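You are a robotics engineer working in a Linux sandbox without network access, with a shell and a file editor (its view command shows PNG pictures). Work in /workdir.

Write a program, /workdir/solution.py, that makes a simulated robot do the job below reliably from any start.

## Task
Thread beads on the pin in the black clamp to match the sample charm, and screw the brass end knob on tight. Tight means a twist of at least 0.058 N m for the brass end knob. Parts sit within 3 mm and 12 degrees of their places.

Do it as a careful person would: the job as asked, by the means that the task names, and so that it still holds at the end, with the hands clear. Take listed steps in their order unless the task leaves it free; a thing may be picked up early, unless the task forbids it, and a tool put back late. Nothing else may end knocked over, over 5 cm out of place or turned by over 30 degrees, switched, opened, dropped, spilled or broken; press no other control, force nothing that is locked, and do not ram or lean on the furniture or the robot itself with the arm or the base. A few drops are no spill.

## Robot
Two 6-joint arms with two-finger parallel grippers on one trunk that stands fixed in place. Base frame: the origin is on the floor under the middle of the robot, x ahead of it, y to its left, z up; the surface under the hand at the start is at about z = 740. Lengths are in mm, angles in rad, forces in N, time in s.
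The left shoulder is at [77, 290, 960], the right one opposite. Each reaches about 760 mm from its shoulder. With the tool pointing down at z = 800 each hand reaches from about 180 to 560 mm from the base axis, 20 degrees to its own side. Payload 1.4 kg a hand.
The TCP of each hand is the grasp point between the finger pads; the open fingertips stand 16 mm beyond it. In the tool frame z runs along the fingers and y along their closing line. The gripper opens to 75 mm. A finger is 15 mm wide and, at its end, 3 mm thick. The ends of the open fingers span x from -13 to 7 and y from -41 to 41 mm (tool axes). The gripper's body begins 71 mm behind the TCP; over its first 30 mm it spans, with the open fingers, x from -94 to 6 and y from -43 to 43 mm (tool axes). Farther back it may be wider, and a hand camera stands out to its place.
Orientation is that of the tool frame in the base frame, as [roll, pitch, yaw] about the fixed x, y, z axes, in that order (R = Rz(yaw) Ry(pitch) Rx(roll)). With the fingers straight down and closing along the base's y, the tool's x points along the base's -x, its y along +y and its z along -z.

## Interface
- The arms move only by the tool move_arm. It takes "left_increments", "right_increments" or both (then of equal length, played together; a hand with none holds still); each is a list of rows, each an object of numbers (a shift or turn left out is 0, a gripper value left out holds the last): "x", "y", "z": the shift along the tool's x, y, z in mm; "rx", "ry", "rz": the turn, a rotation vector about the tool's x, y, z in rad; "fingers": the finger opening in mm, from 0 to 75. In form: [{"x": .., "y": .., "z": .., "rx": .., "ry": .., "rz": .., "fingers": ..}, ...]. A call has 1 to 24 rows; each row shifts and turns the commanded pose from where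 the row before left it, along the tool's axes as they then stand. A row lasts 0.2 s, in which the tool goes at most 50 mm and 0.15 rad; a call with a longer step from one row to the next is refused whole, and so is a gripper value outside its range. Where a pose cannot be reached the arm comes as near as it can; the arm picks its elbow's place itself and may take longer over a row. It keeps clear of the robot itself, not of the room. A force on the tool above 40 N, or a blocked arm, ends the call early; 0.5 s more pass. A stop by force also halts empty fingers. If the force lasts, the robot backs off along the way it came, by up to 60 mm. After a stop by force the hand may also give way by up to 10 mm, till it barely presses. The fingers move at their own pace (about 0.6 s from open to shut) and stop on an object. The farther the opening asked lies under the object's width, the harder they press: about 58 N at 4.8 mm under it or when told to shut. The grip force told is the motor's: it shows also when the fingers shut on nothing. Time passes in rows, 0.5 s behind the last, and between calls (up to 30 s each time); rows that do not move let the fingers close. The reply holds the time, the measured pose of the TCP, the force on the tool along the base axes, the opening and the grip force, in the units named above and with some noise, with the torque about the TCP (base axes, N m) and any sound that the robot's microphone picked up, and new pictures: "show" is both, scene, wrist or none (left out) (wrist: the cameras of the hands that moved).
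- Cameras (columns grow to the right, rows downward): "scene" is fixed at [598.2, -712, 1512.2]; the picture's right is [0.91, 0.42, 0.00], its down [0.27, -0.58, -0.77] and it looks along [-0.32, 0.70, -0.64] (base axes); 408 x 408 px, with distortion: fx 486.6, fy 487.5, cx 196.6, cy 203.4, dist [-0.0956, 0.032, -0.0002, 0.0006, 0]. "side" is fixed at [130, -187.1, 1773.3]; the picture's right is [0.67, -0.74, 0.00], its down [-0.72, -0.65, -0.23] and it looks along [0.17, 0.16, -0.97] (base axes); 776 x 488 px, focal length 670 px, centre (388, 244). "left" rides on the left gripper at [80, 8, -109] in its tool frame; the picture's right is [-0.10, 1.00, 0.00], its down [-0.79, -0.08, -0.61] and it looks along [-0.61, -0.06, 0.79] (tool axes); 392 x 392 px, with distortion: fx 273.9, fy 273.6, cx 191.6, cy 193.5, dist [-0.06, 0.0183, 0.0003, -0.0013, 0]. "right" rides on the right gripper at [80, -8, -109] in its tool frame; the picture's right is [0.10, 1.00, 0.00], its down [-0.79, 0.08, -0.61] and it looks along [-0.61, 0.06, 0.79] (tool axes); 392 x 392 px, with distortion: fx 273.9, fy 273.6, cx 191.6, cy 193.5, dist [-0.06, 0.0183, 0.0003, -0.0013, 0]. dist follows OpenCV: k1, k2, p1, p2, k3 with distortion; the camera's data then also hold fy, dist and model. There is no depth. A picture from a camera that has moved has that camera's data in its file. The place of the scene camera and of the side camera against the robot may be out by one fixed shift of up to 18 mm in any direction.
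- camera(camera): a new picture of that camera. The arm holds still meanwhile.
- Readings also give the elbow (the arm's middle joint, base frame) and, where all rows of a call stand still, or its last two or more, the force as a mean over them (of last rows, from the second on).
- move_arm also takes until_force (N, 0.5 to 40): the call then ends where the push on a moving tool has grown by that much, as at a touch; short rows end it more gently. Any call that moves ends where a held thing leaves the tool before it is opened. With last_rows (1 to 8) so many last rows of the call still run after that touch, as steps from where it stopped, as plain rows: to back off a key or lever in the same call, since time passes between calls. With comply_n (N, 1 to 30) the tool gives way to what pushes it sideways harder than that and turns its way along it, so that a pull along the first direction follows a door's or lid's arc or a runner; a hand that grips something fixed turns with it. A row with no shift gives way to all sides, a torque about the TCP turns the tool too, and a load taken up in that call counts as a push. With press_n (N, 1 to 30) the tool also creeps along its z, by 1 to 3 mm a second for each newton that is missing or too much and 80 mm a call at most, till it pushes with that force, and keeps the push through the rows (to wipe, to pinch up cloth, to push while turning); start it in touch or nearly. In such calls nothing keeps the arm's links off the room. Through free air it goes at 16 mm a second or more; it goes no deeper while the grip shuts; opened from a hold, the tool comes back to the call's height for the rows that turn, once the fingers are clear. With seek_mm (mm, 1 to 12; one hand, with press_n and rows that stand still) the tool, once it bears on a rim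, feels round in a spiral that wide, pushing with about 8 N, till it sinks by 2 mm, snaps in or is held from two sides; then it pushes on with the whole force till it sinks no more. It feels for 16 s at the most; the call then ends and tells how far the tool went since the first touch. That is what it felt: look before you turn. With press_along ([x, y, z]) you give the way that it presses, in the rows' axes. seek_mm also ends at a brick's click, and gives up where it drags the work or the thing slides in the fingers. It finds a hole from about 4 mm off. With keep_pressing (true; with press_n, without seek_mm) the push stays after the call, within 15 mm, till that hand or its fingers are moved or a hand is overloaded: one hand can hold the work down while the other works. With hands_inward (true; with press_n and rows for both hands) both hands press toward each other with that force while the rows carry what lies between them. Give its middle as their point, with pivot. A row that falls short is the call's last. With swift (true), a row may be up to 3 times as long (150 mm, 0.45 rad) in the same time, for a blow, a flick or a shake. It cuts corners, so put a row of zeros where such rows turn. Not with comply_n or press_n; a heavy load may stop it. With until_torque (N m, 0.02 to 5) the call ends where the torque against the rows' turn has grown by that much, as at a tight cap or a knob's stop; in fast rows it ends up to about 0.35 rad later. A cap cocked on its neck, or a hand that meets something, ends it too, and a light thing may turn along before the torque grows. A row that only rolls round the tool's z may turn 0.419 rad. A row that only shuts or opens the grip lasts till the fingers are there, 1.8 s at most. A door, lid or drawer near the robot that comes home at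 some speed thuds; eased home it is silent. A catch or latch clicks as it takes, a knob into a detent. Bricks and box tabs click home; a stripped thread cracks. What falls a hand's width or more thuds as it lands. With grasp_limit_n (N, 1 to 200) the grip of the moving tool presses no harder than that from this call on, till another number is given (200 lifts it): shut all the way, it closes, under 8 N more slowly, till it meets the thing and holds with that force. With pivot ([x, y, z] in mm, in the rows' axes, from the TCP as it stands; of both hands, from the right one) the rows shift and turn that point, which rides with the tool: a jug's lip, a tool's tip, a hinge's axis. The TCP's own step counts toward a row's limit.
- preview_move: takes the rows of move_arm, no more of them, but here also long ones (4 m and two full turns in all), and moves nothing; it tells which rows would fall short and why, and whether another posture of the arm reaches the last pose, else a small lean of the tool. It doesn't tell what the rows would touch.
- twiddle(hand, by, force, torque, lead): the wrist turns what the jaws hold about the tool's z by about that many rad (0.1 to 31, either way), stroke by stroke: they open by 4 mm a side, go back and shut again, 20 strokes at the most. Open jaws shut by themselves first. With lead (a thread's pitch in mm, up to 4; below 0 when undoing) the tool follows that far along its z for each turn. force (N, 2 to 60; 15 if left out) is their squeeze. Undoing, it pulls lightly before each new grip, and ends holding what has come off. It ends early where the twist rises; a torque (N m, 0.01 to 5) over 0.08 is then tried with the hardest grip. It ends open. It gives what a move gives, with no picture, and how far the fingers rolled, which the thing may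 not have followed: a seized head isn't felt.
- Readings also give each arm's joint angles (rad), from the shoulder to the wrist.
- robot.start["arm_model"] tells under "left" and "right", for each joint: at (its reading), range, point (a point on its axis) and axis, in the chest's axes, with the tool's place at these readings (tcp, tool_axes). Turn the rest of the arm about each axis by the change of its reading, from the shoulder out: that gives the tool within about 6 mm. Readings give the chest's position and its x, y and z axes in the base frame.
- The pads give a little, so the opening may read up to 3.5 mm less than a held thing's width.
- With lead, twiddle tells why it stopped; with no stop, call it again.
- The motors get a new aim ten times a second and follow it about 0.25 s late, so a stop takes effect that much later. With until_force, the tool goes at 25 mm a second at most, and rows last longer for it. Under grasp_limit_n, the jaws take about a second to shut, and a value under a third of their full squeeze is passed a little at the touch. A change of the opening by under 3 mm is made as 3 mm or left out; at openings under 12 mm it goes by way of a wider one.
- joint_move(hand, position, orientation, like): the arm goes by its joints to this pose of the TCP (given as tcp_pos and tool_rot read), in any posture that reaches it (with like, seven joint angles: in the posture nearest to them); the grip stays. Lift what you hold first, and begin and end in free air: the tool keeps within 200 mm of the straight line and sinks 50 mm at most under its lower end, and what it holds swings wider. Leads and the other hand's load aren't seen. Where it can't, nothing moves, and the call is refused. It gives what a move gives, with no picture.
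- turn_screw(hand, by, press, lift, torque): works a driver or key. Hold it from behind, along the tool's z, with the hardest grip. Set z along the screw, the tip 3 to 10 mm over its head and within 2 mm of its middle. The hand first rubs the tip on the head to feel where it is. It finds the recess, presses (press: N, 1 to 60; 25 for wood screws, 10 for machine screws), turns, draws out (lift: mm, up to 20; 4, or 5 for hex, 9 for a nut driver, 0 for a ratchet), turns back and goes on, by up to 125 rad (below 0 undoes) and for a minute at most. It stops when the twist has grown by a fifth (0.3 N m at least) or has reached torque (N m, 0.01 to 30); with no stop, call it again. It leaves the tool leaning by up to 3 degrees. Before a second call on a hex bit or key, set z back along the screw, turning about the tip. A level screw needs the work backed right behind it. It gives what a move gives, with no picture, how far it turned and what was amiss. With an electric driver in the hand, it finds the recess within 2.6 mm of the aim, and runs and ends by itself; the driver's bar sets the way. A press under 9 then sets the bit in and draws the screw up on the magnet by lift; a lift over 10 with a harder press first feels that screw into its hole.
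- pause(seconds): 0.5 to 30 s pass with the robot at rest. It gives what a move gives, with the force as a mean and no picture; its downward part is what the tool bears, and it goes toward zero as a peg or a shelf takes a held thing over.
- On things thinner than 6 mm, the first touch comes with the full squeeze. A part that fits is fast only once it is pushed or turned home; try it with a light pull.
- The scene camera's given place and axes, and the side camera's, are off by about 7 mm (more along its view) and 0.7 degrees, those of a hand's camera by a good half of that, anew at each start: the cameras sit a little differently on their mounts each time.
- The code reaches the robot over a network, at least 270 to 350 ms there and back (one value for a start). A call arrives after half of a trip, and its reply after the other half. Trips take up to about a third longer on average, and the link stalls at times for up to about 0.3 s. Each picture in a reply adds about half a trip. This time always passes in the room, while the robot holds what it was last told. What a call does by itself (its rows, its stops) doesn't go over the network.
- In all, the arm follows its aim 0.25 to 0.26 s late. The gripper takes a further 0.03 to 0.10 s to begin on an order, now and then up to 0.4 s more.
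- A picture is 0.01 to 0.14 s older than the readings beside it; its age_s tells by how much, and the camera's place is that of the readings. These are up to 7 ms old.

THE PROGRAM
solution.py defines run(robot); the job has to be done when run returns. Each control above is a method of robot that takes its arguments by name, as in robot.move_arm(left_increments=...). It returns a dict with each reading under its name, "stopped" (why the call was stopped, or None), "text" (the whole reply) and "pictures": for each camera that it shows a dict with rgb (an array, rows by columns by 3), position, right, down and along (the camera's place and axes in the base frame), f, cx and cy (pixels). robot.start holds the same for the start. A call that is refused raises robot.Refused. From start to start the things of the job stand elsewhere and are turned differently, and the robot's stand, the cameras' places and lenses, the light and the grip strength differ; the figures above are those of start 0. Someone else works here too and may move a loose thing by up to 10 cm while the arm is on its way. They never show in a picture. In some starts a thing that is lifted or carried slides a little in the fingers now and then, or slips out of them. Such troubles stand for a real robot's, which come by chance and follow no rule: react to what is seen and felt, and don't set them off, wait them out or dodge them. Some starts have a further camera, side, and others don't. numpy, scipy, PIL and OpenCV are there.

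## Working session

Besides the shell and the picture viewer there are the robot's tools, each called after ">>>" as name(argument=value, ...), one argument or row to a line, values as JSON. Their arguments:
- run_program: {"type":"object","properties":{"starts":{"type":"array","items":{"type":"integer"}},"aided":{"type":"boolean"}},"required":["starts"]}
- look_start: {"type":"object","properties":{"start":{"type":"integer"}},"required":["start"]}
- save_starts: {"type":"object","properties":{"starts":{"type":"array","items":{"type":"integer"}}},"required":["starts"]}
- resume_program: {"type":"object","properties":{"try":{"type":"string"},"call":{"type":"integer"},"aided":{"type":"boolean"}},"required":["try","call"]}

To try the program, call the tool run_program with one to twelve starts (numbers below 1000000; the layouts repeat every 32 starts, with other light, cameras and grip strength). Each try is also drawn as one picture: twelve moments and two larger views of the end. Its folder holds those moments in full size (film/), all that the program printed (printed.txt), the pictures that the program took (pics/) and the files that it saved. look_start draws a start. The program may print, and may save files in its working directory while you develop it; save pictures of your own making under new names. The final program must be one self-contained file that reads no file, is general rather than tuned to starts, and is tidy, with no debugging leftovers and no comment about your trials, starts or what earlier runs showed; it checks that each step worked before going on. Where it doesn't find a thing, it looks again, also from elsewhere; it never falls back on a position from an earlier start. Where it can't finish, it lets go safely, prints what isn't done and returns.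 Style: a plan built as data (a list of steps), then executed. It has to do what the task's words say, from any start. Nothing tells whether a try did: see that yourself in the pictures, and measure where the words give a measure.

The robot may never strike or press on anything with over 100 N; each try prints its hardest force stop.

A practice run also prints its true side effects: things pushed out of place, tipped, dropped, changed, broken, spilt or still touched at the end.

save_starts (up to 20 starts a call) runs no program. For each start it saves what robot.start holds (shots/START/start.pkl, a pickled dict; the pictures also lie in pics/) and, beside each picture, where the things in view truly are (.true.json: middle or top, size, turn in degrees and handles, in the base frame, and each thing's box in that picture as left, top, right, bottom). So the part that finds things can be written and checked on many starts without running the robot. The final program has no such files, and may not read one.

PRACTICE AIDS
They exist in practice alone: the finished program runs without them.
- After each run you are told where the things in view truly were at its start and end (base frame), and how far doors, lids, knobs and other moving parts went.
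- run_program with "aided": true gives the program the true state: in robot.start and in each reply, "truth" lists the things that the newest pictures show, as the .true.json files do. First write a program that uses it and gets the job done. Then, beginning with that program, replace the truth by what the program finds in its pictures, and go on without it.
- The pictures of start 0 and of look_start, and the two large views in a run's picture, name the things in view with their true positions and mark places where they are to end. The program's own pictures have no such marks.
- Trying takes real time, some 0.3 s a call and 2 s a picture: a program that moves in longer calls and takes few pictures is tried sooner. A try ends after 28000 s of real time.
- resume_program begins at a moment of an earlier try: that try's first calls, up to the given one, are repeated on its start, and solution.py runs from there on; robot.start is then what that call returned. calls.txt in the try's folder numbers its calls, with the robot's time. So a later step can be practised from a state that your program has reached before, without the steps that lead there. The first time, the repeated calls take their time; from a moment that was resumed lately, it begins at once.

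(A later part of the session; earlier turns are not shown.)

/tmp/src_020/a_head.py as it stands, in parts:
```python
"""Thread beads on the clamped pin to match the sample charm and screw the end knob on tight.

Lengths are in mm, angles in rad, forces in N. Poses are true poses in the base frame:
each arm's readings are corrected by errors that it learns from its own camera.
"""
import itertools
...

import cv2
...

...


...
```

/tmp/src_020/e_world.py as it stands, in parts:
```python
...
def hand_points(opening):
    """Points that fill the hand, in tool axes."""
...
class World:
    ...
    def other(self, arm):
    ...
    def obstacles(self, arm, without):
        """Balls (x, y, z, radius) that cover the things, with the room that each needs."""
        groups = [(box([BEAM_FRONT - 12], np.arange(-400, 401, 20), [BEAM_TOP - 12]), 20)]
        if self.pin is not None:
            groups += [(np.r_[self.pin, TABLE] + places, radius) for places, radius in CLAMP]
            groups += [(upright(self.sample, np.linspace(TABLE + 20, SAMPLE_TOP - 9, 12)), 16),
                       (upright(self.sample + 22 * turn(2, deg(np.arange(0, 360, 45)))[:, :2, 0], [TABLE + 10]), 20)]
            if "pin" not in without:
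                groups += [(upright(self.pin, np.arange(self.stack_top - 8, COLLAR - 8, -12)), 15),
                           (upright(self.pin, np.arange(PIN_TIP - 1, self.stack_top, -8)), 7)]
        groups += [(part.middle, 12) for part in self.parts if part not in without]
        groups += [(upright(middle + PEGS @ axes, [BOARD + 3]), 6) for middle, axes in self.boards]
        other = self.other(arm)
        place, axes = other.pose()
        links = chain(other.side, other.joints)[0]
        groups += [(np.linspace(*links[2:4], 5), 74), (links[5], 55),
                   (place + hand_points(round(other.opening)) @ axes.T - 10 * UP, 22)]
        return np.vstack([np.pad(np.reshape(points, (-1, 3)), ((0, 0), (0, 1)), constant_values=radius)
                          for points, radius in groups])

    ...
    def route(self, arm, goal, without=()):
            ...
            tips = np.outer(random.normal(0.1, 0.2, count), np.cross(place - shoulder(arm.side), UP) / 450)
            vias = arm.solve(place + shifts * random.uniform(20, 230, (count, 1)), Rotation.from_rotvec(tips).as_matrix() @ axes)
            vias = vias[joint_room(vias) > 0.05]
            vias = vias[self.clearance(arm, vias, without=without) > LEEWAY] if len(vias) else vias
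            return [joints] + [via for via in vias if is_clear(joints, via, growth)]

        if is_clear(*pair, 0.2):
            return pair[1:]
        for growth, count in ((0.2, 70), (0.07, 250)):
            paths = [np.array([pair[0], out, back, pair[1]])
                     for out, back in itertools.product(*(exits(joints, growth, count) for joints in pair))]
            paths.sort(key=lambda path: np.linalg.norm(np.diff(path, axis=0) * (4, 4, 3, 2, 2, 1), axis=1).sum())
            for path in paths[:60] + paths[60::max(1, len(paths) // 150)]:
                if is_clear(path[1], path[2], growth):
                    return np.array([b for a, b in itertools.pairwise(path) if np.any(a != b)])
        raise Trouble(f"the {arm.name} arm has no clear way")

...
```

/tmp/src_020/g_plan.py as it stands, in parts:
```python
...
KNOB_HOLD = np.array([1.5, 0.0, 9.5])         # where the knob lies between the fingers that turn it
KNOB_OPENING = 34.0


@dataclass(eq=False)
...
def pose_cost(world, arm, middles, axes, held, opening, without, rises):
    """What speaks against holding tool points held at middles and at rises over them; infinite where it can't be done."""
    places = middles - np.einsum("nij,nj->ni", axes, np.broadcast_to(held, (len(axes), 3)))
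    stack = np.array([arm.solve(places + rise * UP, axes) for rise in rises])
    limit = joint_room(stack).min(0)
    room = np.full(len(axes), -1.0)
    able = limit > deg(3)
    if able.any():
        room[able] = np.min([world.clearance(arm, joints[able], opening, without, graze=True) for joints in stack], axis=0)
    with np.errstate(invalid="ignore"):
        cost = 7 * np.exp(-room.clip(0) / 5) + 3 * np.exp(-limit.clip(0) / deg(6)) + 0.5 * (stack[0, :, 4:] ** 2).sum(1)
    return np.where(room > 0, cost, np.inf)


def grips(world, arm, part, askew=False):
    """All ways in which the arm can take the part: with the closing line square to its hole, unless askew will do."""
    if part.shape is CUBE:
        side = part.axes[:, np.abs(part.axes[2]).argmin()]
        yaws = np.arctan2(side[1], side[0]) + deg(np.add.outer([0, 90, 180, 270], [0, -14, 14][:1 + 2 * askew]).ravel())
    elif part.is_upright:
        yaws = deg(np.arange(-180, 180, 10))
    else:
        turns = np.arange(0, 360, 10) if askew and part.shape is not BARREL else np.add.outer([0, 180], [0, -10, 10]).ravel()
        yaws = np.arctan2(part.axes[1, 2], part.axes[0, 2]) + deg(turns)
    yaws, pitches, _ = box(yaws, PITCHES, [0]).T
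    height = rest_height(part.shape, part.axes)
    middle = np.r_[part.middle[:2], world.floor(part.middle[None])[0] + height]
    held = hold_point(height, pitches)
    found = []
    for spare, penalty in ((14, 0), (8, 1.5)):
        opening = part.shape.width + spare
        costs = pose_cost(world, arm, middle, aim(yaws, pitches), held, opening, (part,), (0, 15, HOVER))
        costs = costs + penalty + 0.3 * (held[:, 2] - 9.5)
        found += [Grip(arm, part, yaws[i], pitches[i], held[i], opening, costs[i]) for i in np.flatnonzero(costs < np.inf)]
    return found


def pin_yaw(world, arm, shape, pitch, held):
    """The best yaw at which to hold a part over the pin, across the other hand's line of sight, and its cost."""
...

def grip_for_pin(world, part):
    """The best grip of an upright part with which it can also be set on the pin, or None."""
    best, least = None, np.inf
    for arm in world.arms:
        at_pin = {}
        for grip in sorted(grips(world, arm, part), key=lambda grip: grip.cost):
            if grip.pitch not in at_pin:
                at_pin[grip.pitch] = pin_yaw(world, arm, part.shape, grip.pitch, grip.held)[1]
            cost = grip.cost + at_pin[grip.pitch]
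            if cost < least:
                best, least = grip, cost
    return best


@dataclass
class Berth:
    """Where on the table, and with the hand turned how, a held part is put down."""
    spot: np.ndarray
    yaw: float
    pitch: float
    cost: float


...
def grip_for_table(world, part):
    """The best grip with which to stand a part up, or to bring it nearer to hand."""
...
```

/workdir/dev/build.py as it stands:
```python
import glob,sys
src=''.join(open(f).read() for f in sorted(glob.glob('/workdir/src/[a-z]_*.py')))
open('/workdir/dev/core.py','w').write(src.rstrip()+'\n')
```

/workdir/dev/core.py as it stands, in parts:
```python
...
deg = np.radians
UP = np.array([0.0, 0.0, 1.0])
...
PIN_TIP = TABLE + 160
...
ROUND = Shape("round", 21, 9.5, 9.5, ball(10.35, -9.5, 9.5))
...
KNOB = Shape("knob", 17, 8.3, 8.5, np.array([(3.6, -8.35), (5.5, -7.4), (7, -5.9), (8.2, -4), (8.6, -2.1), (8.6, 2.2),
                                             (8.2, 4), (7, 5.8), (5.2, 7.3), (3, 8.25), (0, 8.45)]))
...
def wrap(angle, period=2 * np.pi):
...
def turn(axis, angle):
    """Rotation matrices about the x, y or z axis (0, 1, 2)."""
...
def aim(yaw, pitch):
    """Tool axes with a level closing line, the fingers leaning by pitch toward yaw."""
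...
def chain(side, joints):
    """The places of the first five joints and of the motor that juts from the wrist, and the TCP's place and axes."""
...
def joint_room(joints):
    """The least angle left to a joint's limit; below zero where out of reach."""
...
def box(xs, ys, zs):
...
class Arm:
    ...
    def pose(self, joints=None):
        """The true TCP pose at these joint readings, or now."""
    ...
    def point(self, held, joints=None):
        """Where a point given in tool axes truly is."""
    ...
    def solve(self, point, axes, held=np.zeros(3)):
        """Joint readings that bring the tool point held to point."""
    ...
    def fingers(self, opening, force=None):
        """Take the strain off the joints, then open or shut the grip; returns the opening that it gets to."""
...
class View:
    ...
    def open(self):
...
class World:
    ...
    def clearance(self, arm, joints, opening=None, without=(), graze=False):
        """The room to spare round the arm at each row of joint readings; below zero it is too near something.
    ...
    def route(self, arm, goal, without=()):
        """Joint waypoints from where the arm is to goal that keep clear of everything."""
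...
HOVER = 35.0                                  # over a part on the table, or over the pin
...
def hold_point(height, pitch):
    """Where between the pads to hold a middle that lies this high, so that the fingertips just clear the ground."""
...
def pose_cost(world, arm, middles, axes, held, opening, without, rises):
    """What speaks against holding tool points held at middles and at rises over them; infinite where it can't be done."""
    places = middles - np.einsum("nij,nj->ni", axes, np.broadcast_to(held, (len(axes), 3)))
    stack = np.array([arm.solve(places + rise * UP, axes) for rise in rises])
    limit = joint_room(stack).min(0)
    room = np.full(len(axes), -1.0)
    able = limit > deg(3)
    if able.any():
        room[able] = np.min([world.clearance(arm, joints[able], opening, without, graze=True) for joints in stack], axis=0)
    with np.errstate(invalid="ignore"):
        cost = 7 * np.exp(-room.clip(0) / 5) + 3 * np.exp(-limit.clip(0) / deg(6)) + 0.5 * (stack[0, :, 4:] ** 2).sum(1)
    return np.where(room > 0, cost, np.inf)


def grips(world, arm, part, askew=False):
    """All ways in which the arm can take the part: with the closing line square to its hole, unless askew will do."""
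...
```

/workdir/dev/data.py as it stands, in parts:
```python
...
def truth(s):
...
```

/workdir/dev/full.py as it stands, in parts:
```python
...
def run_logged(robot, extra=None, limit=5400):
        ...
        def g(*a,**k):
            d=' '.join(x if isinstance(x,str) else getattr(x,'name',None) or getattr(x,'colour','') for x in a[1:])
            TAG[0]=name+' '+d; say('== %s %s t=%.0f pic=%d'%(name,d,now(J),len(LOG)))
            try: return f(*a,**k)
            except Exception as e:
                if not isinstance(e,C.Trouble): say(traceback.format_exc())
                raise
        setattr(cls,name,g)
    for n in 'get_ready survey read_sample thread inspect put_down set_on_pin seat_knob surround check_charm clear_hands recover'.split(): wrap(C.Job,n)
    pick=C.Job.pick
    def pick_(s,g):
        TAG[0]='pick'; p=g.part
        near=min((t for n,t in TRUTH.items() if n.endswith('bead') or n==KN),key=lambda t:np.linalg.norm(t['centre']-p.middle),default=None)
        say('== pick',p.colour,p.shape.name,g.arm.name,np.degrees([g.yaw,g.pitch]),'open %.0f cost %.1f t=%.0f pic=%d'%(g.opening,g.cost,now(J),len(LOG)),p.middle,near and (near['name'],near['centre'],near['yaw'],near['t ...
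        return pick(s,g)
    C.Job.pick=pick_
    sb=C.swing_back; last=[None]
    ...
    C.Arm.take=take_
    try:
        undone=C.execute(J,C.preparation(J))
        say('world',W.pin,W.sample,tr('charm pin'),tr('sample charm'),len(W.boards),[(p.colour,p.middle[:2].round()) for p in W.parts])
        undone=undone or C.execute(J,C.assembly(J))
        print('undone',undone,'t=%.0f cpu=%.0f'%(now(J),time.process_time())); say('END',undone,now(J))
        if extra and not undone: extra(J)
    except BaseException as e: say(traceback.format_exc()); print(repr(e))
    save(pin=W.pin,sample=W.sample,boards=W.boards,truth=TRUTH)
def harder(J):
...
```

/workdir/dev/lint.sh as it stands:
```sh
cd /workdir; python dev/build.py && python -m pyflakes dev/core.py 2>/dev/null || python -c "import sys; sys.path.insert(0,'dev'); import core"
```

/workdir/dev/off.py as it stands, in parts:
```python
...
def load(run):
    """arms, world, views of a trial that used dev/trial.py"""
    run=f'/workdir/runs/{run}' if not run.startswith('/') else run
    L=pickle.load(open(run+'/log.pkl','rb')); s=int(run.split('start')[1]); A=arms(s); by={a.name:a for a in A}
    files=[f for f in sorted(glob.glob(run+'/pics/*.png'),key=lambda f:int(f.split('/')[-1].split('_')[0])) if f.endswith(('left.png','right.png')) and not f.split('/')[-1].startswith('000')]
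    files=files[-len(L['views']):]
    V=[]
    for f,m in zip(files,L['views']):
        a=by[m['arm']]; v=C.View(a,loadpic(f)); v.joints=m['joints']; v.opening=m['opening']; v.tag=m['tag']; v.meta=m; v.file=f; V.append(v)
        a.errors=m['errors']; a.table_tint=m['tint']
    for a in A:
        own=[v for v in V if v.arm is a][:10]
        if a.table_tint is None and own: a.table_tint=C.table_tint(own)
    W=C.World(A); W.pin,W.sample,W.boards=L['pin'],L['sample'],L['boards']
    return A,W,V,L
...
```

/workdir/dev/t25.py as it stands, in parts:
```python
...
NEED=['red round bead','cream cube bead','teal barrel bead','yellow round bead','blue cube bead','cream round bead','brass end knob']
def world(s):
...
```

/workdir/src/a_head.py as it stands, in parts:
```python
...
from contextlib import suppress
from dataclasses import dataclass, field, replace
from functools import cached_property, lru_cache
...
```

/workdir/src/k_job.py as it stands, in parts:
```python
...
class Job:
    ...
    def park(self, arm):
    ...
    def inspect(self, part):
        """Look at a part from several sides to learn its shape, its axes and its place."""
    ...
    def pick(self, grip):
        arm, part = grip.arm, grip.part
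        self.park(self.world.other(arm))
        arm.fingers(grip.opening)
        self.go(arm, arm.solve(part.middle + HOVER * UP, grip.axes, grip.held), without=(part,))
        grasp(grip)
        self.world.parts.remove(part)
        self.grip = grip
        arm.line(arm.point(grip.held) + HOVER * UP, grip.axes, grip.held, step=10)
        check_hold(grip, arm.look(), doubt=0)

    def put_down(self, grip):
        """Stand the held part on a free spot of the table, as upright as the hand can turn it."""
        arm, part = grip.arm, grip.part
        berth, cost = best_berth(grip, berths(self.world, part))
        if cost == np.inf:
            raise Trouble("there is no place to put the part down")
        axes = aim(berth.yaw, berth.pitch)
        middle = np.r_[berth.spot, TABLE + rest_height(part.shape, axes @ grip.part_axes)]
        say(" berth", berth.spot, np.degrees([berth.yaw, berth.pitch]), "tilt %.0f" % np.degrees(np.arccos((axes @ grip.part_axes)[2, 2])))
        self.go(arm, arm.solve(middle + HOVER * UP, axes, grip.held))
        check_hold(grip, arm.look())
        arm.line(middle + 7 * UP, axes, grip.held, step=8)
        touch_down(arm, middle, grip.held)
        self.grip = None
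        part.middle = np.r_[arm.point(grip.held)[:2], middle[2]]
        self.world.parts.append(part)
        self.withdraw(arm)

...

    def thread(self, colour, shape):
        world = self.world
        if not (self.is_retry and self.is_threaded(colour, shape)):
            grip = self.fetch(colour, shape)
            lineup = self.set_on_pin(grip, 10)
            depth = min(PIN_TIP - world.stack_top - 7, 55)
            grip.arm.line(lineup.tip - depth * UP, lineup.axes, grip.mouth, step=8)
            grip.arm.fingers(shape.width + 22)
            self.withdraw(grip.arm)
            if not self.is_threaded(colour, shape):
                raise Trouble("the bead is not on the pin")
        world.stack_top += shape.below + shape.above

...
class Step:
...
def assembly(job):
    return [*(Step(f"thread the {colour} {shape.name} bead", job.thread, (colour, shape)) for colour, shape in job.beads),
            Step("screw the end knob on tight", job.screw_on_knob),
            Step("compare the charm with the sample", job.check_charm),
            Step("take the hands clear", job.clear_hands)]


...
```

```bash
cd /workdir/dev; sed -n 1,40p ../src/e_world.py; python - <<'E'
from t25 import *
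W,P=world(17)
p=P['cream round bead']
for n in NEED[:5]: W.parts.remove(P[n])
for top in (781.5,820,873.5):
    W.stack_top=top
    for a in W.arms:
        G=sorted(C.grips(W,a,p),key=lambda g:g.cost)
        print(top,a.name,len(G),[(round(np.degrees(g.yaw)),round(np.degrees(g.pitch)),g.opening,round(g.cost,1)) for g in G[:5]])
E
```

```text
# ---------------------------------------------------------------- where things are

BOARD_HALF = np.array([52.0, 76.0])
PEGS = box((-24, 24), (-48, 0, 48), [0])[:, :2]
CLAMP = ((box((-18, 18), np.linspace(-24, 24, 7), [6]), 6), (box((-9, 0, 9), (-24, 24), [6]), 6),     # balls that fill it
         (box((-7, 7), (-14, 0, 14), [24]), 12), (box([0], (-41, 41), [1]), 5))
LEEWAY = 20.0                           # room round a travelling arm
SIGHT_LINE = turn(1, deg(-23)) @ UP     # in tool axes, from the camera past the fingertips


@dataclass(eq=False)
class Part:
    """A loose bead or the knob."""
    colour: str
    middle: np.ndarray
    size: float = 0.0            # as it looks from afar
    yellowness: float = 0.0
    shape: Shape = None          # known once it has been seen from close by
    axes: np.ndarray = None      # the third runs along the hole

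    @property
    def is_upright(self):
        return self.axes[2, 2] > 0.999


def upright(spots, heights):
    """Points at each of the heights over each spot."""
    spots = np.asarray(spots, float)[..., None, :2]
    return np.concatenate(np.broadcast_arrays(spots[..., :1], spots[..., 1:], np.reshape(heights, (-1, 1))), -1)


def votes(views, images, points):
    """The mean, over the views that see them, of what the images show at each row of points."""
    total, count = 0.0, 0.0
    for view, image in zip(views, images):
        pixels = view.project(points)
        seen = sample(view.free, pixels, 0)
        total = total + (sample(image, pixels, 0) * seen).sum(-1)
781.5 left 0 []
781.5 right 0 []
820 left 0 []
820 right 0 []
873.5 left 0 []
873.5 right 0 []
```

>>> look_start(
  start=17,
)

```text
t: 0.0
left_tcp_pos: [282.7, 429.8, 1000.2]
left_tool_rot: [3.14, -0.014, -3.129]
left_force: [-0.5, -0.1, 0.1]
left_wrist_torque: [-0.01, -0.01, 0.02]
left_width: 75.0
left_grasp_force: 0.0
left_joint angles: [-0.449, 0.106, 0.0, 1.635, 1.412, 1.58, -0.436]
left_elbow: [103.0, 321.0, 1222.9]
right_tcp_pos: [287.4, -166.5, 1024.7]
right_tool_rot: [3.129, -0.005, -3.129]
right_force: [0.2, 0.2, -0.2]
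right_wrist_torque: [0.0, 0.0, 0.0]
right_width: 75.0
right_grasp_force: 0.0
right_joint angles: [0.45, 0.129, 0.0, 1.51, 1.501, 1.557, 0.438]
right_elbow: [108.9, -276.0, 1222.0]
chest position: [-0.0, 0.1, 960.0]
chest axes: [[1.0, 0.0, 0.0], [0.0, 1.0, 0.0], [0.0, 0.0, 1.0]]
pictures: runs/022_start17/pics/000_scene.png, runs/022_start17/pics/000_right.png, runs/022_start17/pics/000_left.png, runs/022_start17/pics/000_side.png
```

View /workdir/runs/022_start17/pics/000_scene.png

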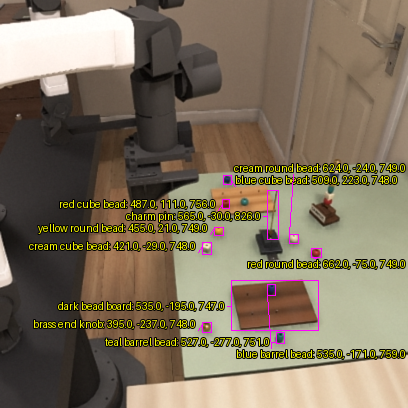

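```bash
cd /workdir/dev; python - <<'E'
from off import *
import json,pickle
T=truth(17)
for n,t in T.items(): print(n,t['centre'],t['yaw'],t['tilt'])
print()
for n,t in pickle.load(open('/workdir/runs/013_start17/log.pkl','rb'))['truth'].items(): print(n,t['centre'],t['yaw'],t['tilt']) 
E
ls /workdir/runs | grep start17
```

```text
red round bead [662.0, -75.0, 749.0] -8.0 0
cream cube bead [421.0, -29.0, 748.0] -34.0 0
teal barrel bead [527.0, -277.0, 751.0] 59.0 0
yellow round bead [455.0, 21.0, 749.0] 78.0 0
blue cube bead [509.0, 223.0, 748.0] -121.0 0
cream round bead [624.0, -24.0, 749.0] -137.0 0
brass end knob [395.0, -237.0, 748.0] -46.0 0
blue barrel bead [535.0, -171.0, 759.0] -90.0 0
dark bead board [535.0, -195.0, 747.0] -90.0 0
charm pin [565.0, -30.0, 826.0] -90.0 0
red cube bead [487.0, 111.0, 756.0] -90.0 0

022_start17Traceback (most recent call last):
  File "<stdin>", line 6, in <module>
FileNotFoundError: [Errno 2] No such file or directory: '/workdir/runs/013_start17/log.pkl'
```

```bash
cd /workdir/dev; cat > t80.py <<'E'
from t25 import *
from core import *
W,P=world(17)
p=P['cream round bead']
for n in NEED[:5]: W.parts.remove(P[n])
for top in (781.5,873.5):
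  W.stack_top=top
  for roll in (0,-15,15,-30,30):
    for a in W.arms:
        yaws,pitches,_=box(deg(np.arange(-180,180,5)),deg(np.arange(-28,77,4)),[0]).T
        axes=aim(yaws,pitches)@turn(0,deg(roll)); held=hold_point(9.5,pitches)
        places=p.middle+0.5*UP-np.einsum('nij,nj->ni',axes,held)
        res=[]
        J=np.array([a.solve(places+r*UP,axes) for r in (0,15,35)])
        lim=joint_room(J).min(0); ok=lim>deg(1)
        if not ok.any(): continue
        room=np.array([W.clearance(a,j[ok]+0,29,(p,),graze=True) for j in J[(1 if roll else 0):]]).min(0)
        o=np.argsort(-room)[:4]
        print(top,roll,a.name,[(round(np.degrees(yaws[ok][i])),round(np.degrees(pitches[ok][i])),round(room[i],1),round(np.degrees(lim[ok][i]))) for i in o])
E
python t80.py | sed 's/np.float64//g'
```

```text
781.5 0 left [(-65, 48, (1.5), 7), (-60, 48, (-0.4), 14), (-55, 48, (-2.7), 19), (-55, 44, (-2.7), 7)]
781.5 0 right [(65, 44, (-3.6), 10), (65, 48, (-4.5), 20), (70, 48, (-5.1), 12), (60, 48, (-6.4), 25)]
781.5 -15 left [(-95, 56, (-10.8), 12), (-90, 56, (-11.7), 21), (-85, 52, (-12.8), 23), (-95, 52, (-13.0), 7)]
781.5 -15 right [(50, 48, (5.8), 9), (45, 44, (2.3), 6), (45, 48, (2.0), 18), (40, 44, (-1.8), 15)]
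781.5 15 left [(-45, 48, (5.3), 5), (-50, 52, (5.1), 9), (-45, 52, (5.1), 18), (-40, 52, (5.1), 24)]
781.5 15 right [(100, 52, (-12.8), 6), (100, 56, (-12.9), 10), (95, 56, (-12.9), 21), (90, 56, (-13.1), 29)]
781.5 -30 left [(-120, 52, (-5.1), 4), (-115, 52, (-5.8), 17), (-120, 48, (-6.4), 4), (-110, 52, (-10.4), 25)]
781.5 -30 right [(25, 40, (4.0), 4), (-15, 20, (2.0), 3), (25, 44, (1.2), 17), (20, 40, (0.7), 15)]
781.5 30 left [(-15, 48, (4.1), 29), (-10, 48, (1.4), 33), (-10, 44, (1.4), 26), (-10, 40, (1.1), 17)]
781.5 30 right [(120, 52, (-12.0), 14), (120, 56, (-14.1), 12), (50, 28, (-14.3), 4), (75, 16, (-14.7), 2)]
873.5 0 left [(-70, 52, (-5.0), 9), (-65, 52, (-6.5), 17), (-65, 48, (-6.5), 7), (-60, 52, (-8.4), 23)]
873.5 0 right [(70, 48, (-9.1), 12), (65, 48, (-11.6), 20), (65, 44, (-11.6), 10), (75, 52, (-13.0), 11)]
873.5 -15 left [(-100, 60, (-14.8), 3), (-95, 60, (-14.8), 16), (-90, 60, (-16.4), 25), (-95, 56, (-18.1), 12)]
873.5 -15 right [(50, 48, (-2.4), 9), (50, 52, (-2.9), 20), (-85, -28, (-2.9), 8), (-85, -24, (-3.9), 4)]
873.5 15 left [(-50, 52, (4.5), 9), (-45, 52, (1.8), 18), (-45, 48, (1.5), 5), (-40, 48, (-1.1), 14)]
873.5 15 right [(100, 56, (-19.1), 10), (100, 48, (-20.0), 2), (95, 56, (-20.0), 21), (95, 52, (-20.1), 18)]
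873.5 -30 left [(-120, 52, (-8.5), 4), (-115, 52, (-13.6), 17), (-120, 56, (-14.1), 3), (-115, 56, (-14.1), 17)]
873.5 -30 right [(30, 44, (0.1), 7), (-15, 20, (-2.6), 3), (25, 40, (-3.3), 4), (25, 44, (-3.5), 17)]
873.5 30 left [(-20, 48, (-0.5), 24), (-15, 44, (-2.3), 21), (-15, 48, (-2.5), 29), (-15, 40, (-4.2), 10)]
873.5 30 right [(120, 56, (-14.2), 12), (120, 52, (-18.8), 14), (50, 28, (-20.5), 4), (60, 24, (-21.4), 6)]
```

```bash
cd /workdir; sed -n 44,75p src/e_world.py; python - <<'E'
def sub(f,a,b):
    s=open(f).read(); assert s.count(a)==1,(f,a,s.count(a)); open(f,'w').write(s.replace(a,b))
f='src/g_plan.py'
sub(f,'''    room = np.full(len(axes), -1.0)
''','''    room = np.full(len(axes), -np.inf)
''')
sub(f,'''7 * np.exp(-room.clip(0) / 5)''','''7 * np.exp(-room.clip(-CROWDED) / 5)''')
sub(f,'''np.where(room > 0, cost, np.inf)''','''np.where(room > -CROWDED, cost, np.inf)''')
sub(f,'''KNOB_OPENING = 34.0
''','''KNOB_OPENING = 34.0
CROWDED = 3.0                                 # how much of the margin round things may be given up as a last resort
''')
sub(f,'''        yaws = deg(np.arange(-180, 180, 10))
    else:''','''        yaws = deg(np.arange(-180, 180, 5))
    else:''')
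s=open(f).read()
a=s.index('def grip_for_pin'); b=s.index('@dataclass\nclass Berth')
s=s[:a]+'''def grip_for_pin(world, part):
    """The best grip of an upright part with which it can also be set on the pin; None unless it is among the easier ones."""
    options = sorted((grip for arm in world.arms for grip in grips(world, arm, part)), key=lambda grip: grip.cost)
    best, least, at_pin = None, np.inf, {}
    for grip in itertools.takewhile(lambda grip: grip.cost < options[0].cost + 4, options):
        if (grip.arm, grip.pitch) not in at_pin:
            at_pin[grip.arm, grip.pitch] = pin_yaw(world, grip.arm, part.shape, grip.pitch, grip.held)[1]
        if grip.cost + at_pin[grip.arm, grip.pitch] < least:
            best, least = grip, grip.cost + at_pin[grip.arm, grip.pitch]
    return best


def is_barred(world, part):
    """Whether a full pin would make a part much harder to take than it is now."""
    full = copy(world)
    full.stack_top = PIN_TIP - 8
    now, later = (min((grip.cost for arm in world.arms for grip in grips(state, arm, part, askew=True)), default=np.inf)
                  for state in (world, full))
    return later > now + 3


'''+s[b:]
open(f,'w').write(s)
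sub('src/a_head.py','from dataclasses','from copy import copy\nfrom dataclasses')
f='src/k_job.py'
sub(f,'''    def thread(self, colour, shape):''','''    def make_way(self):
        """Put elsewhere those parts, needed later, to which the threaded beads would bar the way."""
        world, needed = self.world, [*self.beads[1:], ("gold", KNOB)]
        for part in [part for part in world.parts if np.linalg.norm(part.middle[:2] - world.pin) < 100]:
            with suppress(Trouble):
                self.inspect(part)
            if (part.colour, part.shape) in needed and is_barred(world, part):
                self.pick(grip_for_table(world, part))
                self.put_down(self.grip)

    def thread(self, colour, shape):''')
sub(f,'''    return [*(Step(f"thread the {colour}''','''    return [Step("move parts out from behind the pin", job.make_way),
            *(Step(f"thread the {colour}''')
sub('dev/full.py','read_sample thread','read_sample make_way thread')
E
sh dev/lint.sh; cd dev; (timeout 570 python dry.py 17 0 1 2 3 4 5 6 7 8 9 10 11 12 13 14 > /tmp/d1.txt 2>&1 &) ; timeout 570 python dry.py 15 16 18 19 20 21 22 23 24 25 26 27 28 29 30 31 > /tmp/d2.txt 2>&1; cat /tmp/d1.txt /tmp/d2.txt
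```

```text
def best_column(views, signs, around=None):
    """The spot that the views agree on best, and how well. A sign is an image per view and the heights at which it shows."""
    spot = WORK_AREA.mean(0) if around is None else around
    spans = [(np.ptp(WORK_AREA, axis=0) / 2, 5.0)] if around is None else []
    for span, step in spans + [((8, 8), 1.0)]:
        spots = spot + box(np.arange(-span[0], span[0], step), np.arange(-span[1], span[1], step), [0])[:, :2]
        score = 1.0
        for images, heights in signs:
            blurred = [cv2.GaussianBlur(image.astype(np.float32), (0, 0), 1 + 0.3 * step) for image in images]
            score = score * votes(views, blurred, upright(spots, heights))
        spot = spots[score.argmax()]
    return spot, score.max()


def thin_lines(view):
    """Where a picture shows a thin line that is darker than both its sides."""
    logs = np.log(cv2.GaussianBlur(view.rgb[..., 2], (0, 0), 0.7) + 10)
    return np.clip(cv2.morphologyEx(logs, cv2.MORPH_BLACKHAT, disc(4)) / 0.5, 0, 1)


def bead_colours(view):
    """Where a picture shows bead colours in patches as wide as a bead."""
    mask = narrow(np.any([view.masks[colour] for colour in COLOURS], axis=0), 31).astype(np.uint8)
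    return cv2.morphologyEx(cv2.morphologyEx(mask, cv2.MORPH_CLOSE, disc(2)), cv2.MORPH_OPEN, disc(3))


@lru_cache(None)
def hand_faces(opening):
    return [np.unique(ConvexHull(piece).equations.round(4), axis=0) for piece in hand_pieces(opening)]


17 [565 -30] l48(8.2) >44@330,-210 t4 | r40(1.2) | r40(1.1) | r40(0.0) | r40(0.3) | l44(1.3) | r40(0.9) | r40(0.8) | | | 36s
0 [365  20] | l-4(2.4) [az127 el5 d331] | r20(1.0) | r20(0.0) | l32(1.9) | l44(1.9) | r-16(0.9) >-16@360,-270 t0 r20(0.2) | r20(3.2) | | | 74s
1 [465  70] | r32(0.3) | l20(1.2) | l20(1.6) | l36(5.9) | l20(0.8) | l24(1.2) | l40(1.0) | | | 46s
2 [415 120] | l16(0.2) | l16(1.7) | r32(0.9) | r40(1.1) | r40(1.3) | r32(0.3) | r44(1.4) | | | 28s
3 [465 -30] | r20(0.4) | r24(0.9) | r24(0.0) | r24(0.3) | r20(0.7) | r28(0.4) | r24(0.6) | | | 28s
4 [515 -30] | r32(0.3) | l44(2.2) | r32(0.3) | l36(1.4) | l40(1.6) | l36(0.5) | r32(0.8) | | | 26s
5 [515 -30] | r32(0.3) | l36(1.8) | l36(0.1) | l36(0.4) | l40(2.9) | r40(0.5) | r40(1.9) >-28@270,-90 t31 r12(0.5) >-20@390,-270 t1 r28(0.7) | | | 54s
6 [415  70] | l16(3.0) | l16(1.3) | l20(0.1) | l16(0.4) | l28(1.0) | r28(1.2) | r28(0.7) | | | 44s
7 [415 120] | l12(0.3) | l12(1.3) | r36(0.0) | r36(1.1) | r32(1.1) | l16(0.8) | l16(0.5) | | | 44s
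8 [465 -30] | r20(0.4) | r36(2.5) | r24(0.1) | l36(0.6) | l28(0.9) | r28(0.4) | r20(0.7) | | | 33s
9 [415 -30] | r12(3.4) | l16(3.5) | l20(1.1) | l20(0.2) | r40(3.8) | r20(0.3) | r28(0.7) | | | 40s
10 [465  20] | r28(0.3) | l24(0.8) | r28(1.4) | l24(0.8) | l44(1.6) | l24(0.2) | r32(0.9) | | | 26s
11 [415  70] | r28(0.3) | r24(1.7) | r28(0.2) | r44(0.5) >-28@360,-240 t2 r28(0.4) | r28(1.8) | r28(0.3) | l16(1.3) | | | 53s
15 [415 120] | l36(4.7) >-24@270,-30 t17 l16(0.2) | l20(0.7) | l20(0.1) | l16(0.4) | l12(0.9) | r32(0.5) | l28(1.6) | | | 60s
16 [515 120] | r44(0.2) >-28@300,-60 t2 r44(0.7) | l24(0.8) | r44(0.2) | r44(0.5) | l36(2.6) | r48(2.3) | r44(1.0) | | | 44s
18 [515 -80] | r28(0.3) | r28(0.8) | r36(1.4) | r36(0.9) | r24(0.9) | r28(0.3) | r48(4.0) >-28@270,-90 t86 r48(3.2) >-24@300,-120 t33 r8(0.5) >-24@360,-240 t1 r24(0.6) | | | 79s
19 [515 120] | l20(0.8) | l24(0.8) | l24(0.0) | l28(0.3) | l24(0.8) | l24(3.5) | l24(1.0) | | | 37s
20 [415  70] | l28(0.7) | l16(1.1) | l24(0.1) | l12(0.9) | l4(1.1) | r28(0.3) | r28(0.7) | | | 29s
21 [415  20] | r-12(1.3) >32@570,-270 t1 r20(0.2) | l20(0.9) | l20(0.4) | l16(0.9) | l20(0.7) | l20(0.2) | r20(0.6) | | | 34s
22 unknown None
23 [465 120] | l48(4.1) >28@270,90 t38 l-4(1.1) >-28@270,90 t14 l20(0.4) | l20(1.0) | l20(0.0) | l20(0.3) | l40(1.0) | l20(0.2) | l16(0.6) | | | 65s
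24 [365  20] | l16(0.3) | l12(1.5) | l16(0.1) | l16(0.1) | l-4(3.5) | l-4(3.7) | r16(0.5) | | | 53s
25 [415  70] | l16(0.6) | l16(0.6) | r-20(2.2) >48@570,-270 t16 r28(0.0) | r28(0.3) | r36(2.1) | r28(1.0) | r36(0.9) | | | 50s
26 [465  70] | l20(0.5) | l28(1.2) | l24(0.0) | l36(0.4) | l20(0.8) | l20(0.2) | r48(10.1) >-28@360,-180 t17 r32(0.8) | | | 46s
27 [415 -30] | r16(1.5) | r16(1.0) | r20(0.0) | l20(0.4) | l20(2.1) | l20(0.2) | l20(1.0) | | | 45s
```

```bash
cd /workdir; python - <<'E'
def sub(f,a,b):
    s=open(f).read(); assert s.count(a)==1,(f,a,s.count(a)); open(f,'w').write(s.replace(a,b))
f='src/g_plan.py'
sub(f,'''    with np.errstate(invalid="ignore"):
        cost = 7 * np.exp(-room.clip(-CROWDED) / 5) + 3 * np.exp(-limit.clip(0) / deg(6)) + 0.5 * (stack[0, :, 4:] ** 2).sum(1)
''','''    cramp = 7 * np.exp(-room.clip(-CROWDED) / 5) + 20 * (room < 0)
    cost = cramp + 3 * np.exp(-limit.clip(0) / deg(6)) + 0.5 * (stack[0, :, 4:] ** 2).sum(1)
''')
E
sh dev/lint.sh; cd dev; cat > t81.py <<'E'
from t25 import *
from core import *
for s in range(32):
    W,P=world(s)
    if W is None: continue
    W.stack_top=873; W.parts=[]
    print(s,W.pin.astype(int),(W.sample-W.pin).astype(int),' | '.join(' '.join('%4.1f'%pin_yaw(W,a,ROUND,deg(p),hold_point(9.5,deg(p)))[1] for p in (-4,12,28,44)) for a in W.arms))
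E
python t81.py
```

```text
0 [365  20] [131  72]  7.0  0.3  0.2  1.1 |  inf  0.4  0.2  1.1
1 [465  70] [112  93]  inf  1.0  0.3  1.2 |  inf  inf  4.4  1.2
2 [415 120] [98 95]  4.2  0.3  0.3  1.2 |  inf  inf  4.6  1.1
3 [465 -30] [165 -32]  inf  inf  0.4  1.2 |  inf  inf  0.3  1.2
4 [515 -30] [140  50]  inf  inf  inf  1.2 |  inf  inf  0.6  1.2
5 [515 -30] [158  -7]  inf  inf  inf  1.2 |  inf  inf  0.6  1.2
6 [415  70] [102 -27]  7.2  0.4  0.3  1.1 |  inf  inf  0.3  1.1
7 [415 120] [147  98]  4.2  0.3  0.3  1.2 |  inf  inf  2.6  1.1
8 [465 -30] [133  -2]  inf  inf  0.4  1.2 |  inf  inf  0.3  1.2
9 [415 -30] [138  22]  inf  inf  0.3  1.1 |  inf  0.5  0.3  1.1
10 [465  20] [124 -50]  inf  inf  0.3  1.2 |  inf  inf  0.4  1.2
11 [415  70] [158  68]  7.2  0.4  0.3  1.1 |  inf  inf  0.3  1.1
12 [465  20] [117 127]  inf  inf  0.3  1.2 |  inf  inf  0.4  1.2
13 [465  70] [99 43]  inf  1.0  0.3  1.2 |  inf  inf  2.4  1.2
14 [415  70] [105 148]  7.2  0.4  0.3  1.1 |  inf  inf  0.3  1.1
15 [415 120] [107  12]  4.2  0.3  0.3  1.2 |  inf  inf  2.6  1.1
16 [515 120] [112  10]  inf  inf  0.4  1.2 |  inf  inf  inf  2.6
17 [565 -30] [140  50]  inf  inf  inf  1.8 |  inf  inf  inf  1.3
18 [515 -80] [139 124]  inf  inf  inf  1.3 |  inf  inf  0.4  1.2
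19 [515 120] [93 12]  inf  inf  0.4  1.2 |  inf  inf  inf  2.6
20 [415  70] [115  76]  7.2  0.4  0.3  1.1 |  inf  inf  0.3  1.1
21 [415  20] [120  40]  inf  0.6  0.3  1.1 |  inf  inf  0.3  1.1
23 [465 120] [151 -36]  9.3  0.6  0.3  1.2 |  inf  inf  inf  1.2
24 [365  20] [112 152]  7.0  0.3  0.2  1.1 |  inf  0.4  0.2  1.1
25 [415  70] [124  -2]  7.2  0.4  0.3  1.1 |  inf  inf  0.3  1.1
26 [465  70] [199  18]  inf  1.0  0.3  1.2 |  inf  inf  2.4  1.2
27 [415 -30] [164  35]  inf  inf  0.3  1.1 |  inf  0.5  0.3  1.1
28 [415 -30] [133  51]  inf  inf  0.3  1.1 |  inf  0.5  0.3  1.1
29 [415 -80] [158  18]  inf  inf  0.4  1.1 |  6.9  0.4  0.3  1.1
30 [515 -80] [107  33]  inf  inf  inf  1.3 |  inf  inf  0.4  1.2
31 [415  70] [144   3]  7.2  0.4  0.3  1.1 |  inf  inf  0.3  1.1
```

```bash
cd /workdir; python - <<'E'
def sub(f,a,b):
    s=open(f).read(); assert s.count(a)==1,(f,a,s.count(a)); open(f,'w').write(s.replace(a,b))
f='src/g_plan.py'
sub(f,'''        room[able] = np.min([world.clearance(arm, joints[able], opening, without, graze=True) for joints in stack], axis=0)
''','''        without = (*without, world.other(arm))
        room[able] = np.min([world.clearance(arm, joints[able], opening, without, graze=True) for joints in stack], axis=0)
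''')
f='src/e_world.py'
sub(f,'''        place, axes = other.pose()
        links = chain(other.side, other.joints)[0]
        groups += [(np.linspace(*links[2:4], 5), 74), (links[5], 55),
                   (place + hand_points(round(other.opening)) @ axes.T - 10 * UP, 22)]
''','''        if other not in without:
            links, (place, axes) = chain(other.side, other.joints)[0], other.pose()
            groups += [(np.linspace(*links[2:4], 5), 74), (links[5], 55),
                       (place + hand_points(round(other.opening)) @ axes.T - 10 * UP, 22)]
''')
E
sh dev/lint.sh; cd dev; (timeout 400 python dry.py 17 0 1 9 24  > /tmp/d1.txt 2>&1 &) ; timeout 400 python dry.py 18 23 26 29 31 > /tmp/d2.txt 2>&1; sleep 5; cat /tmp/d1.txt /tmp/d2.txt
```

```text
17 [565 -30] l48(8.2) >44@420,90 t4 | r40(1.2) | r40(1.1) | r40(0.0) | r40(0.3) | l44(1.3) | r40(0.3) | r40(0.8) | | | 24s
0 [365  20] | r48(4.7) | l24(1.0) | r20(0.0) | l32(1.9) | l44(1.9) | l-4(4.2) [az127 el5 d331] | l8(1.1) | | | 54s
1 [465  70] | r32(0.3) | l20(1.2) | l20(1.6) | r48(4.2) | l20(0.8) | r32(0.6) | l40(1.0) | | | 37s
Trouble at the step 'thread the red round bead': the left arm has no clear way.
9 [415 -30] | | r20(3.5) | r16(0.6) | r16(0.2) | l28(4.1) | r20(0.3) | r28(0.7) | | | 41s
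24 [365  20] | l16(0.3) | r36(1.2) | r20(0.1) | l16(0.1) | l-4(3.5) | l-4(3.7) | r16(0.5) | | | 48s
18 [515 -80] | r28(0.3) | r28(0.8) | r36(1.4) | r36(0.9) | r24(0.9) | r28(0.3) | r48(4.0) >-28@270,-90 t86 r48(3.2) >-24@300,-120 t33 r8(0.5) >-24@360,-240 t1 r24(0.6) | | | 52s
23 [465 120] | r48(4.4) >28@360,-240 t38 r-12(0.3) >28@360,-150 t2 l20(0.3) | l20(1.0) | l20(0.0) | l20(0.3) | l40(1.0) | l20(0.2) | l16(0.6) | | | 45s
26 [465  70] | l20(0.5) | l28(1.2) | l24(0.0) | l36(0.4) | l20(0.8) | l20(0.2) | r40(0.9) >-28@270,-90 t25 r4(0.1) >-20@300,-180 t1 l20(0.6) | | | 46s
29 [415 -80] | l28(0.7) | l24(0.9) | l32(2.9) | r16(0.2) | l28(0.9) | r20(0.3) | r16(1.4) | | | 46s
31 [415  70] | r28(0.3) | r32(2.4) | l20(1.4) | l48(1.9) >-28@330,240 t30 l20(0.2) >-8@360,210 t2 l16(0.1) | l20(3.3) | l16(0.9) | l16(0.6) | | | 48s
```

```bash
cd /workdir/dev; cat > t82.py <<'E'
from t25 import *
from core import *
W,P=world(9)
p=P['red round bead']; print(p.middle,W.pin,W.sample,W.boards)
g=grip_for_pin(W,p); print(g.arm.name,np.degrees([g.yaw,g.pitch]),g.cost,g.opening)
a=g.arm; a.opening=g.opening
goal=a.solve(p.middle+HOVER*UP,g.axes,g.held); print(np.degrees(goal))
for r in (0,15,35,50,70,100,140):
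    j=a.solve(p.middle+r*UP,g.axes,g.held); print(r,W.clearance(a,j[None],without=(p,),graze=True),np.degrees(joint_room(j)))
try: print(np.degrees(W.route(a,goal,(p,))))
except Trouble as e: print(e)
for b in W.arms:
    print(b.name,[(round(np.degrees(g.yaw)),round(np.degrees(g.pitch)),g.opening,round(g.cost,1)) for g in sorted(grips(W,b,p),key=lambda g:g.cost)[:8]])
E
python t82.py | sed 's/np.float64//g'
```

```text
[476. -11. 749.] [415. -30.] [553.  -8.] [(array([ 385., -195.]), array([[ 0., -1.],
       [ 1.,  0.]])), (array([385., 135.]), array([[ 0., -1.],
       [ 1.,  0.]]))]
left [-70.  20.] 2.3651999090934566 35
[-35.71  56.63 -27.64 -46.44 -11.22 -32.65]
0 [6.03] 33.68133728706746
15 [6.3] 32.868356946453446
35 [6.3] 31.370817848121476
50 [6.3] 29.9190434704347
70 [6.3] 27.504807129713654
100 [12.4] 22.688401728583326
140 [30.14] 13.09726636793532
the left arm has no clear way
left [(-70, 16, 35, (2.3)), (-70, 20, 35, (2.4)), (-70, 24, 35, (2.4)), (-75, 16, 35, (2.4)), (-70, 28, 35, (2.5)), (-70, 32, 35, (2.5)), (-75, 28, 35, (2.5)), (-70, 36, 35, (2.5))]
right [(105, 8, 35, (3.0)), (110, 8, 35, (3.0)), (100, 8, 35, (3.1)), (110, 4, 35, (3.3)), (75, 8, 35, (3.3)), (105, 4, 35, (3.3)), (70, 8, 35, (3.4)), (95, 12, 35, (3.4))]
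```

```bash
cd /workdir; python - <<'E'
def sub(f,a,b):
    s=open(f).read(); assert s.count(a)==1,(f,a,s.count(a)); open(f,'w').write(s.replace(a,b))
sub('src/e_world.py','((0.2, 70), (0.07, 250))','((0.2, 70), (0.07, 250), (0.015, 250))')
sub('src/e_world.py','''    axes: np.ndarray = None      # the third runs along the hole
''','''    axes: np.ndarray = None      # the third runs along the hole
    tried: list = field(default_factory=list)    # grips that have been tried where it lies
''')
sub('src/g_plan.py','''    found = []
    for spare, penalty in''','''    doubt = sum(3 * np.exp(-(wrap(yaws - old.yaw) / deg(25)) ** 2 - ((pitches - old.pitch) / deg(20)) ** 2)
                for old in part.tried if old.arm is arm)
    found = []
    for spare, penalty in''')
sub('src/g_plan.py','costs + penalty + 0.3','costs + penalty + doubt + 0.3')
sub('src/k_job.py','''        arm, part = grip.arm, grip.part
        self.park(self.world.other(arm))
        arm.fingers(grip.opening)''','''        arm, part = grip.arm, grip.part
        part.tried.append(grip)
        self.park(self.world.other(arm))
        arm.fingers(grip.opening)''')
sub('src/k_job.py','''        part.middle = np.r_[arm.point(grip.held)[:2], middle[2]]
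''','''        part.middle, part.tried = np.r_[arm.point(grip.held)[:2], middle[2]], []
''')
E
sh dev/lint.sh; cd dev; python t82.py | sed 's/np.float64//g' | tail -7; cat > ../solution.py <<'E'
import sys; sys.path.insert(0,'/workdir/dev'); import full
def run(robot): full.run_logged(robot)
E
sed -n 1,20p arm.py | head -5; grep -n "def watchdog" -A10 arm.py
```

```text
70 [6.3] 27.504807129713654
100 [12.4] 22.688401728583326
140 [30.14] 13.09726636793532
[[-32.83  36.79 -19.64 -38.17 -12.31 -35.38]
 [-35.71  56.63 -27.64 -46.44 -11.22 -32.65]]
left [(-70, 16, 35, (2.3)), (-70, 20, 35, (2.4)), (-70, 24, 35, (2.4)), (-75, 16, 35, (2.4)), (-70, 28, 35, (2.5)), (-70, 32, 35, (2.5)), (-75, 28, 35, (2.5)), (-70, 36, 35, (2.5))]
right [(105, 8, 35, (3.0)), (110, 8, 35, (3.0)), (100, 8, 35, (3.1)), (110, 4, 35, (3.3)), (75, 8, 35, (3.3)), (105, 4, 35, (3.3)), (70, 8, 35, (3.4)), (95, 12, 35, (3.4))]
from kin import *
import pickle, time
np.set_printoptions(precision=2,suppress=True,linewidth=200)
class Arm:
    def __init__(s,robot,h,log):
55:def watchdog(seconds):
56-    import signal, os, threading
57-    def kill():
58-        print('WATCHDOG',flush=True); os._exit(3)
59-    def soft(*a): raise KeyboardInterrupt('watchdog')
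60-    try: signal.signal(signal.SIGALRM,soft); signal.alarm(int(seconds))
61-    except ValueError: print('no alarm')
62-    t=threading.Timer(seconds+30,kill); t.daemon=True; t.start()
```

```bash
cd /workdir; python - <<'E'
def sub(f,a,b):
    s=open(f).read(); assert s.count(a)==1,(f,a,s.count(a)); open(f,'w').write(s.replace(a,b))
sub('dev/full.py','truth=TRUTH)','truth=TRUTH,mounts={a.name:(a.camera_place,a.camera_axes) for a in J.arms})')
sub('dev/off.py','''    V=[]
    for f,m in zip(files''','''    V=[]
    for n,(p,ax) in L.get('mounts',{}).items(): by[n].camera_place,by[n].camera_axes=p,ax
    for f,m in zip(files''')
E
python -c "
import sys; sys.path.insert(0,'dev'); import full; print('ok')"; rm -f say.txt; df -h /workdir | tail -1
```

```text
ok
/dev/vda        252G  3.1G   79G   4% /
```

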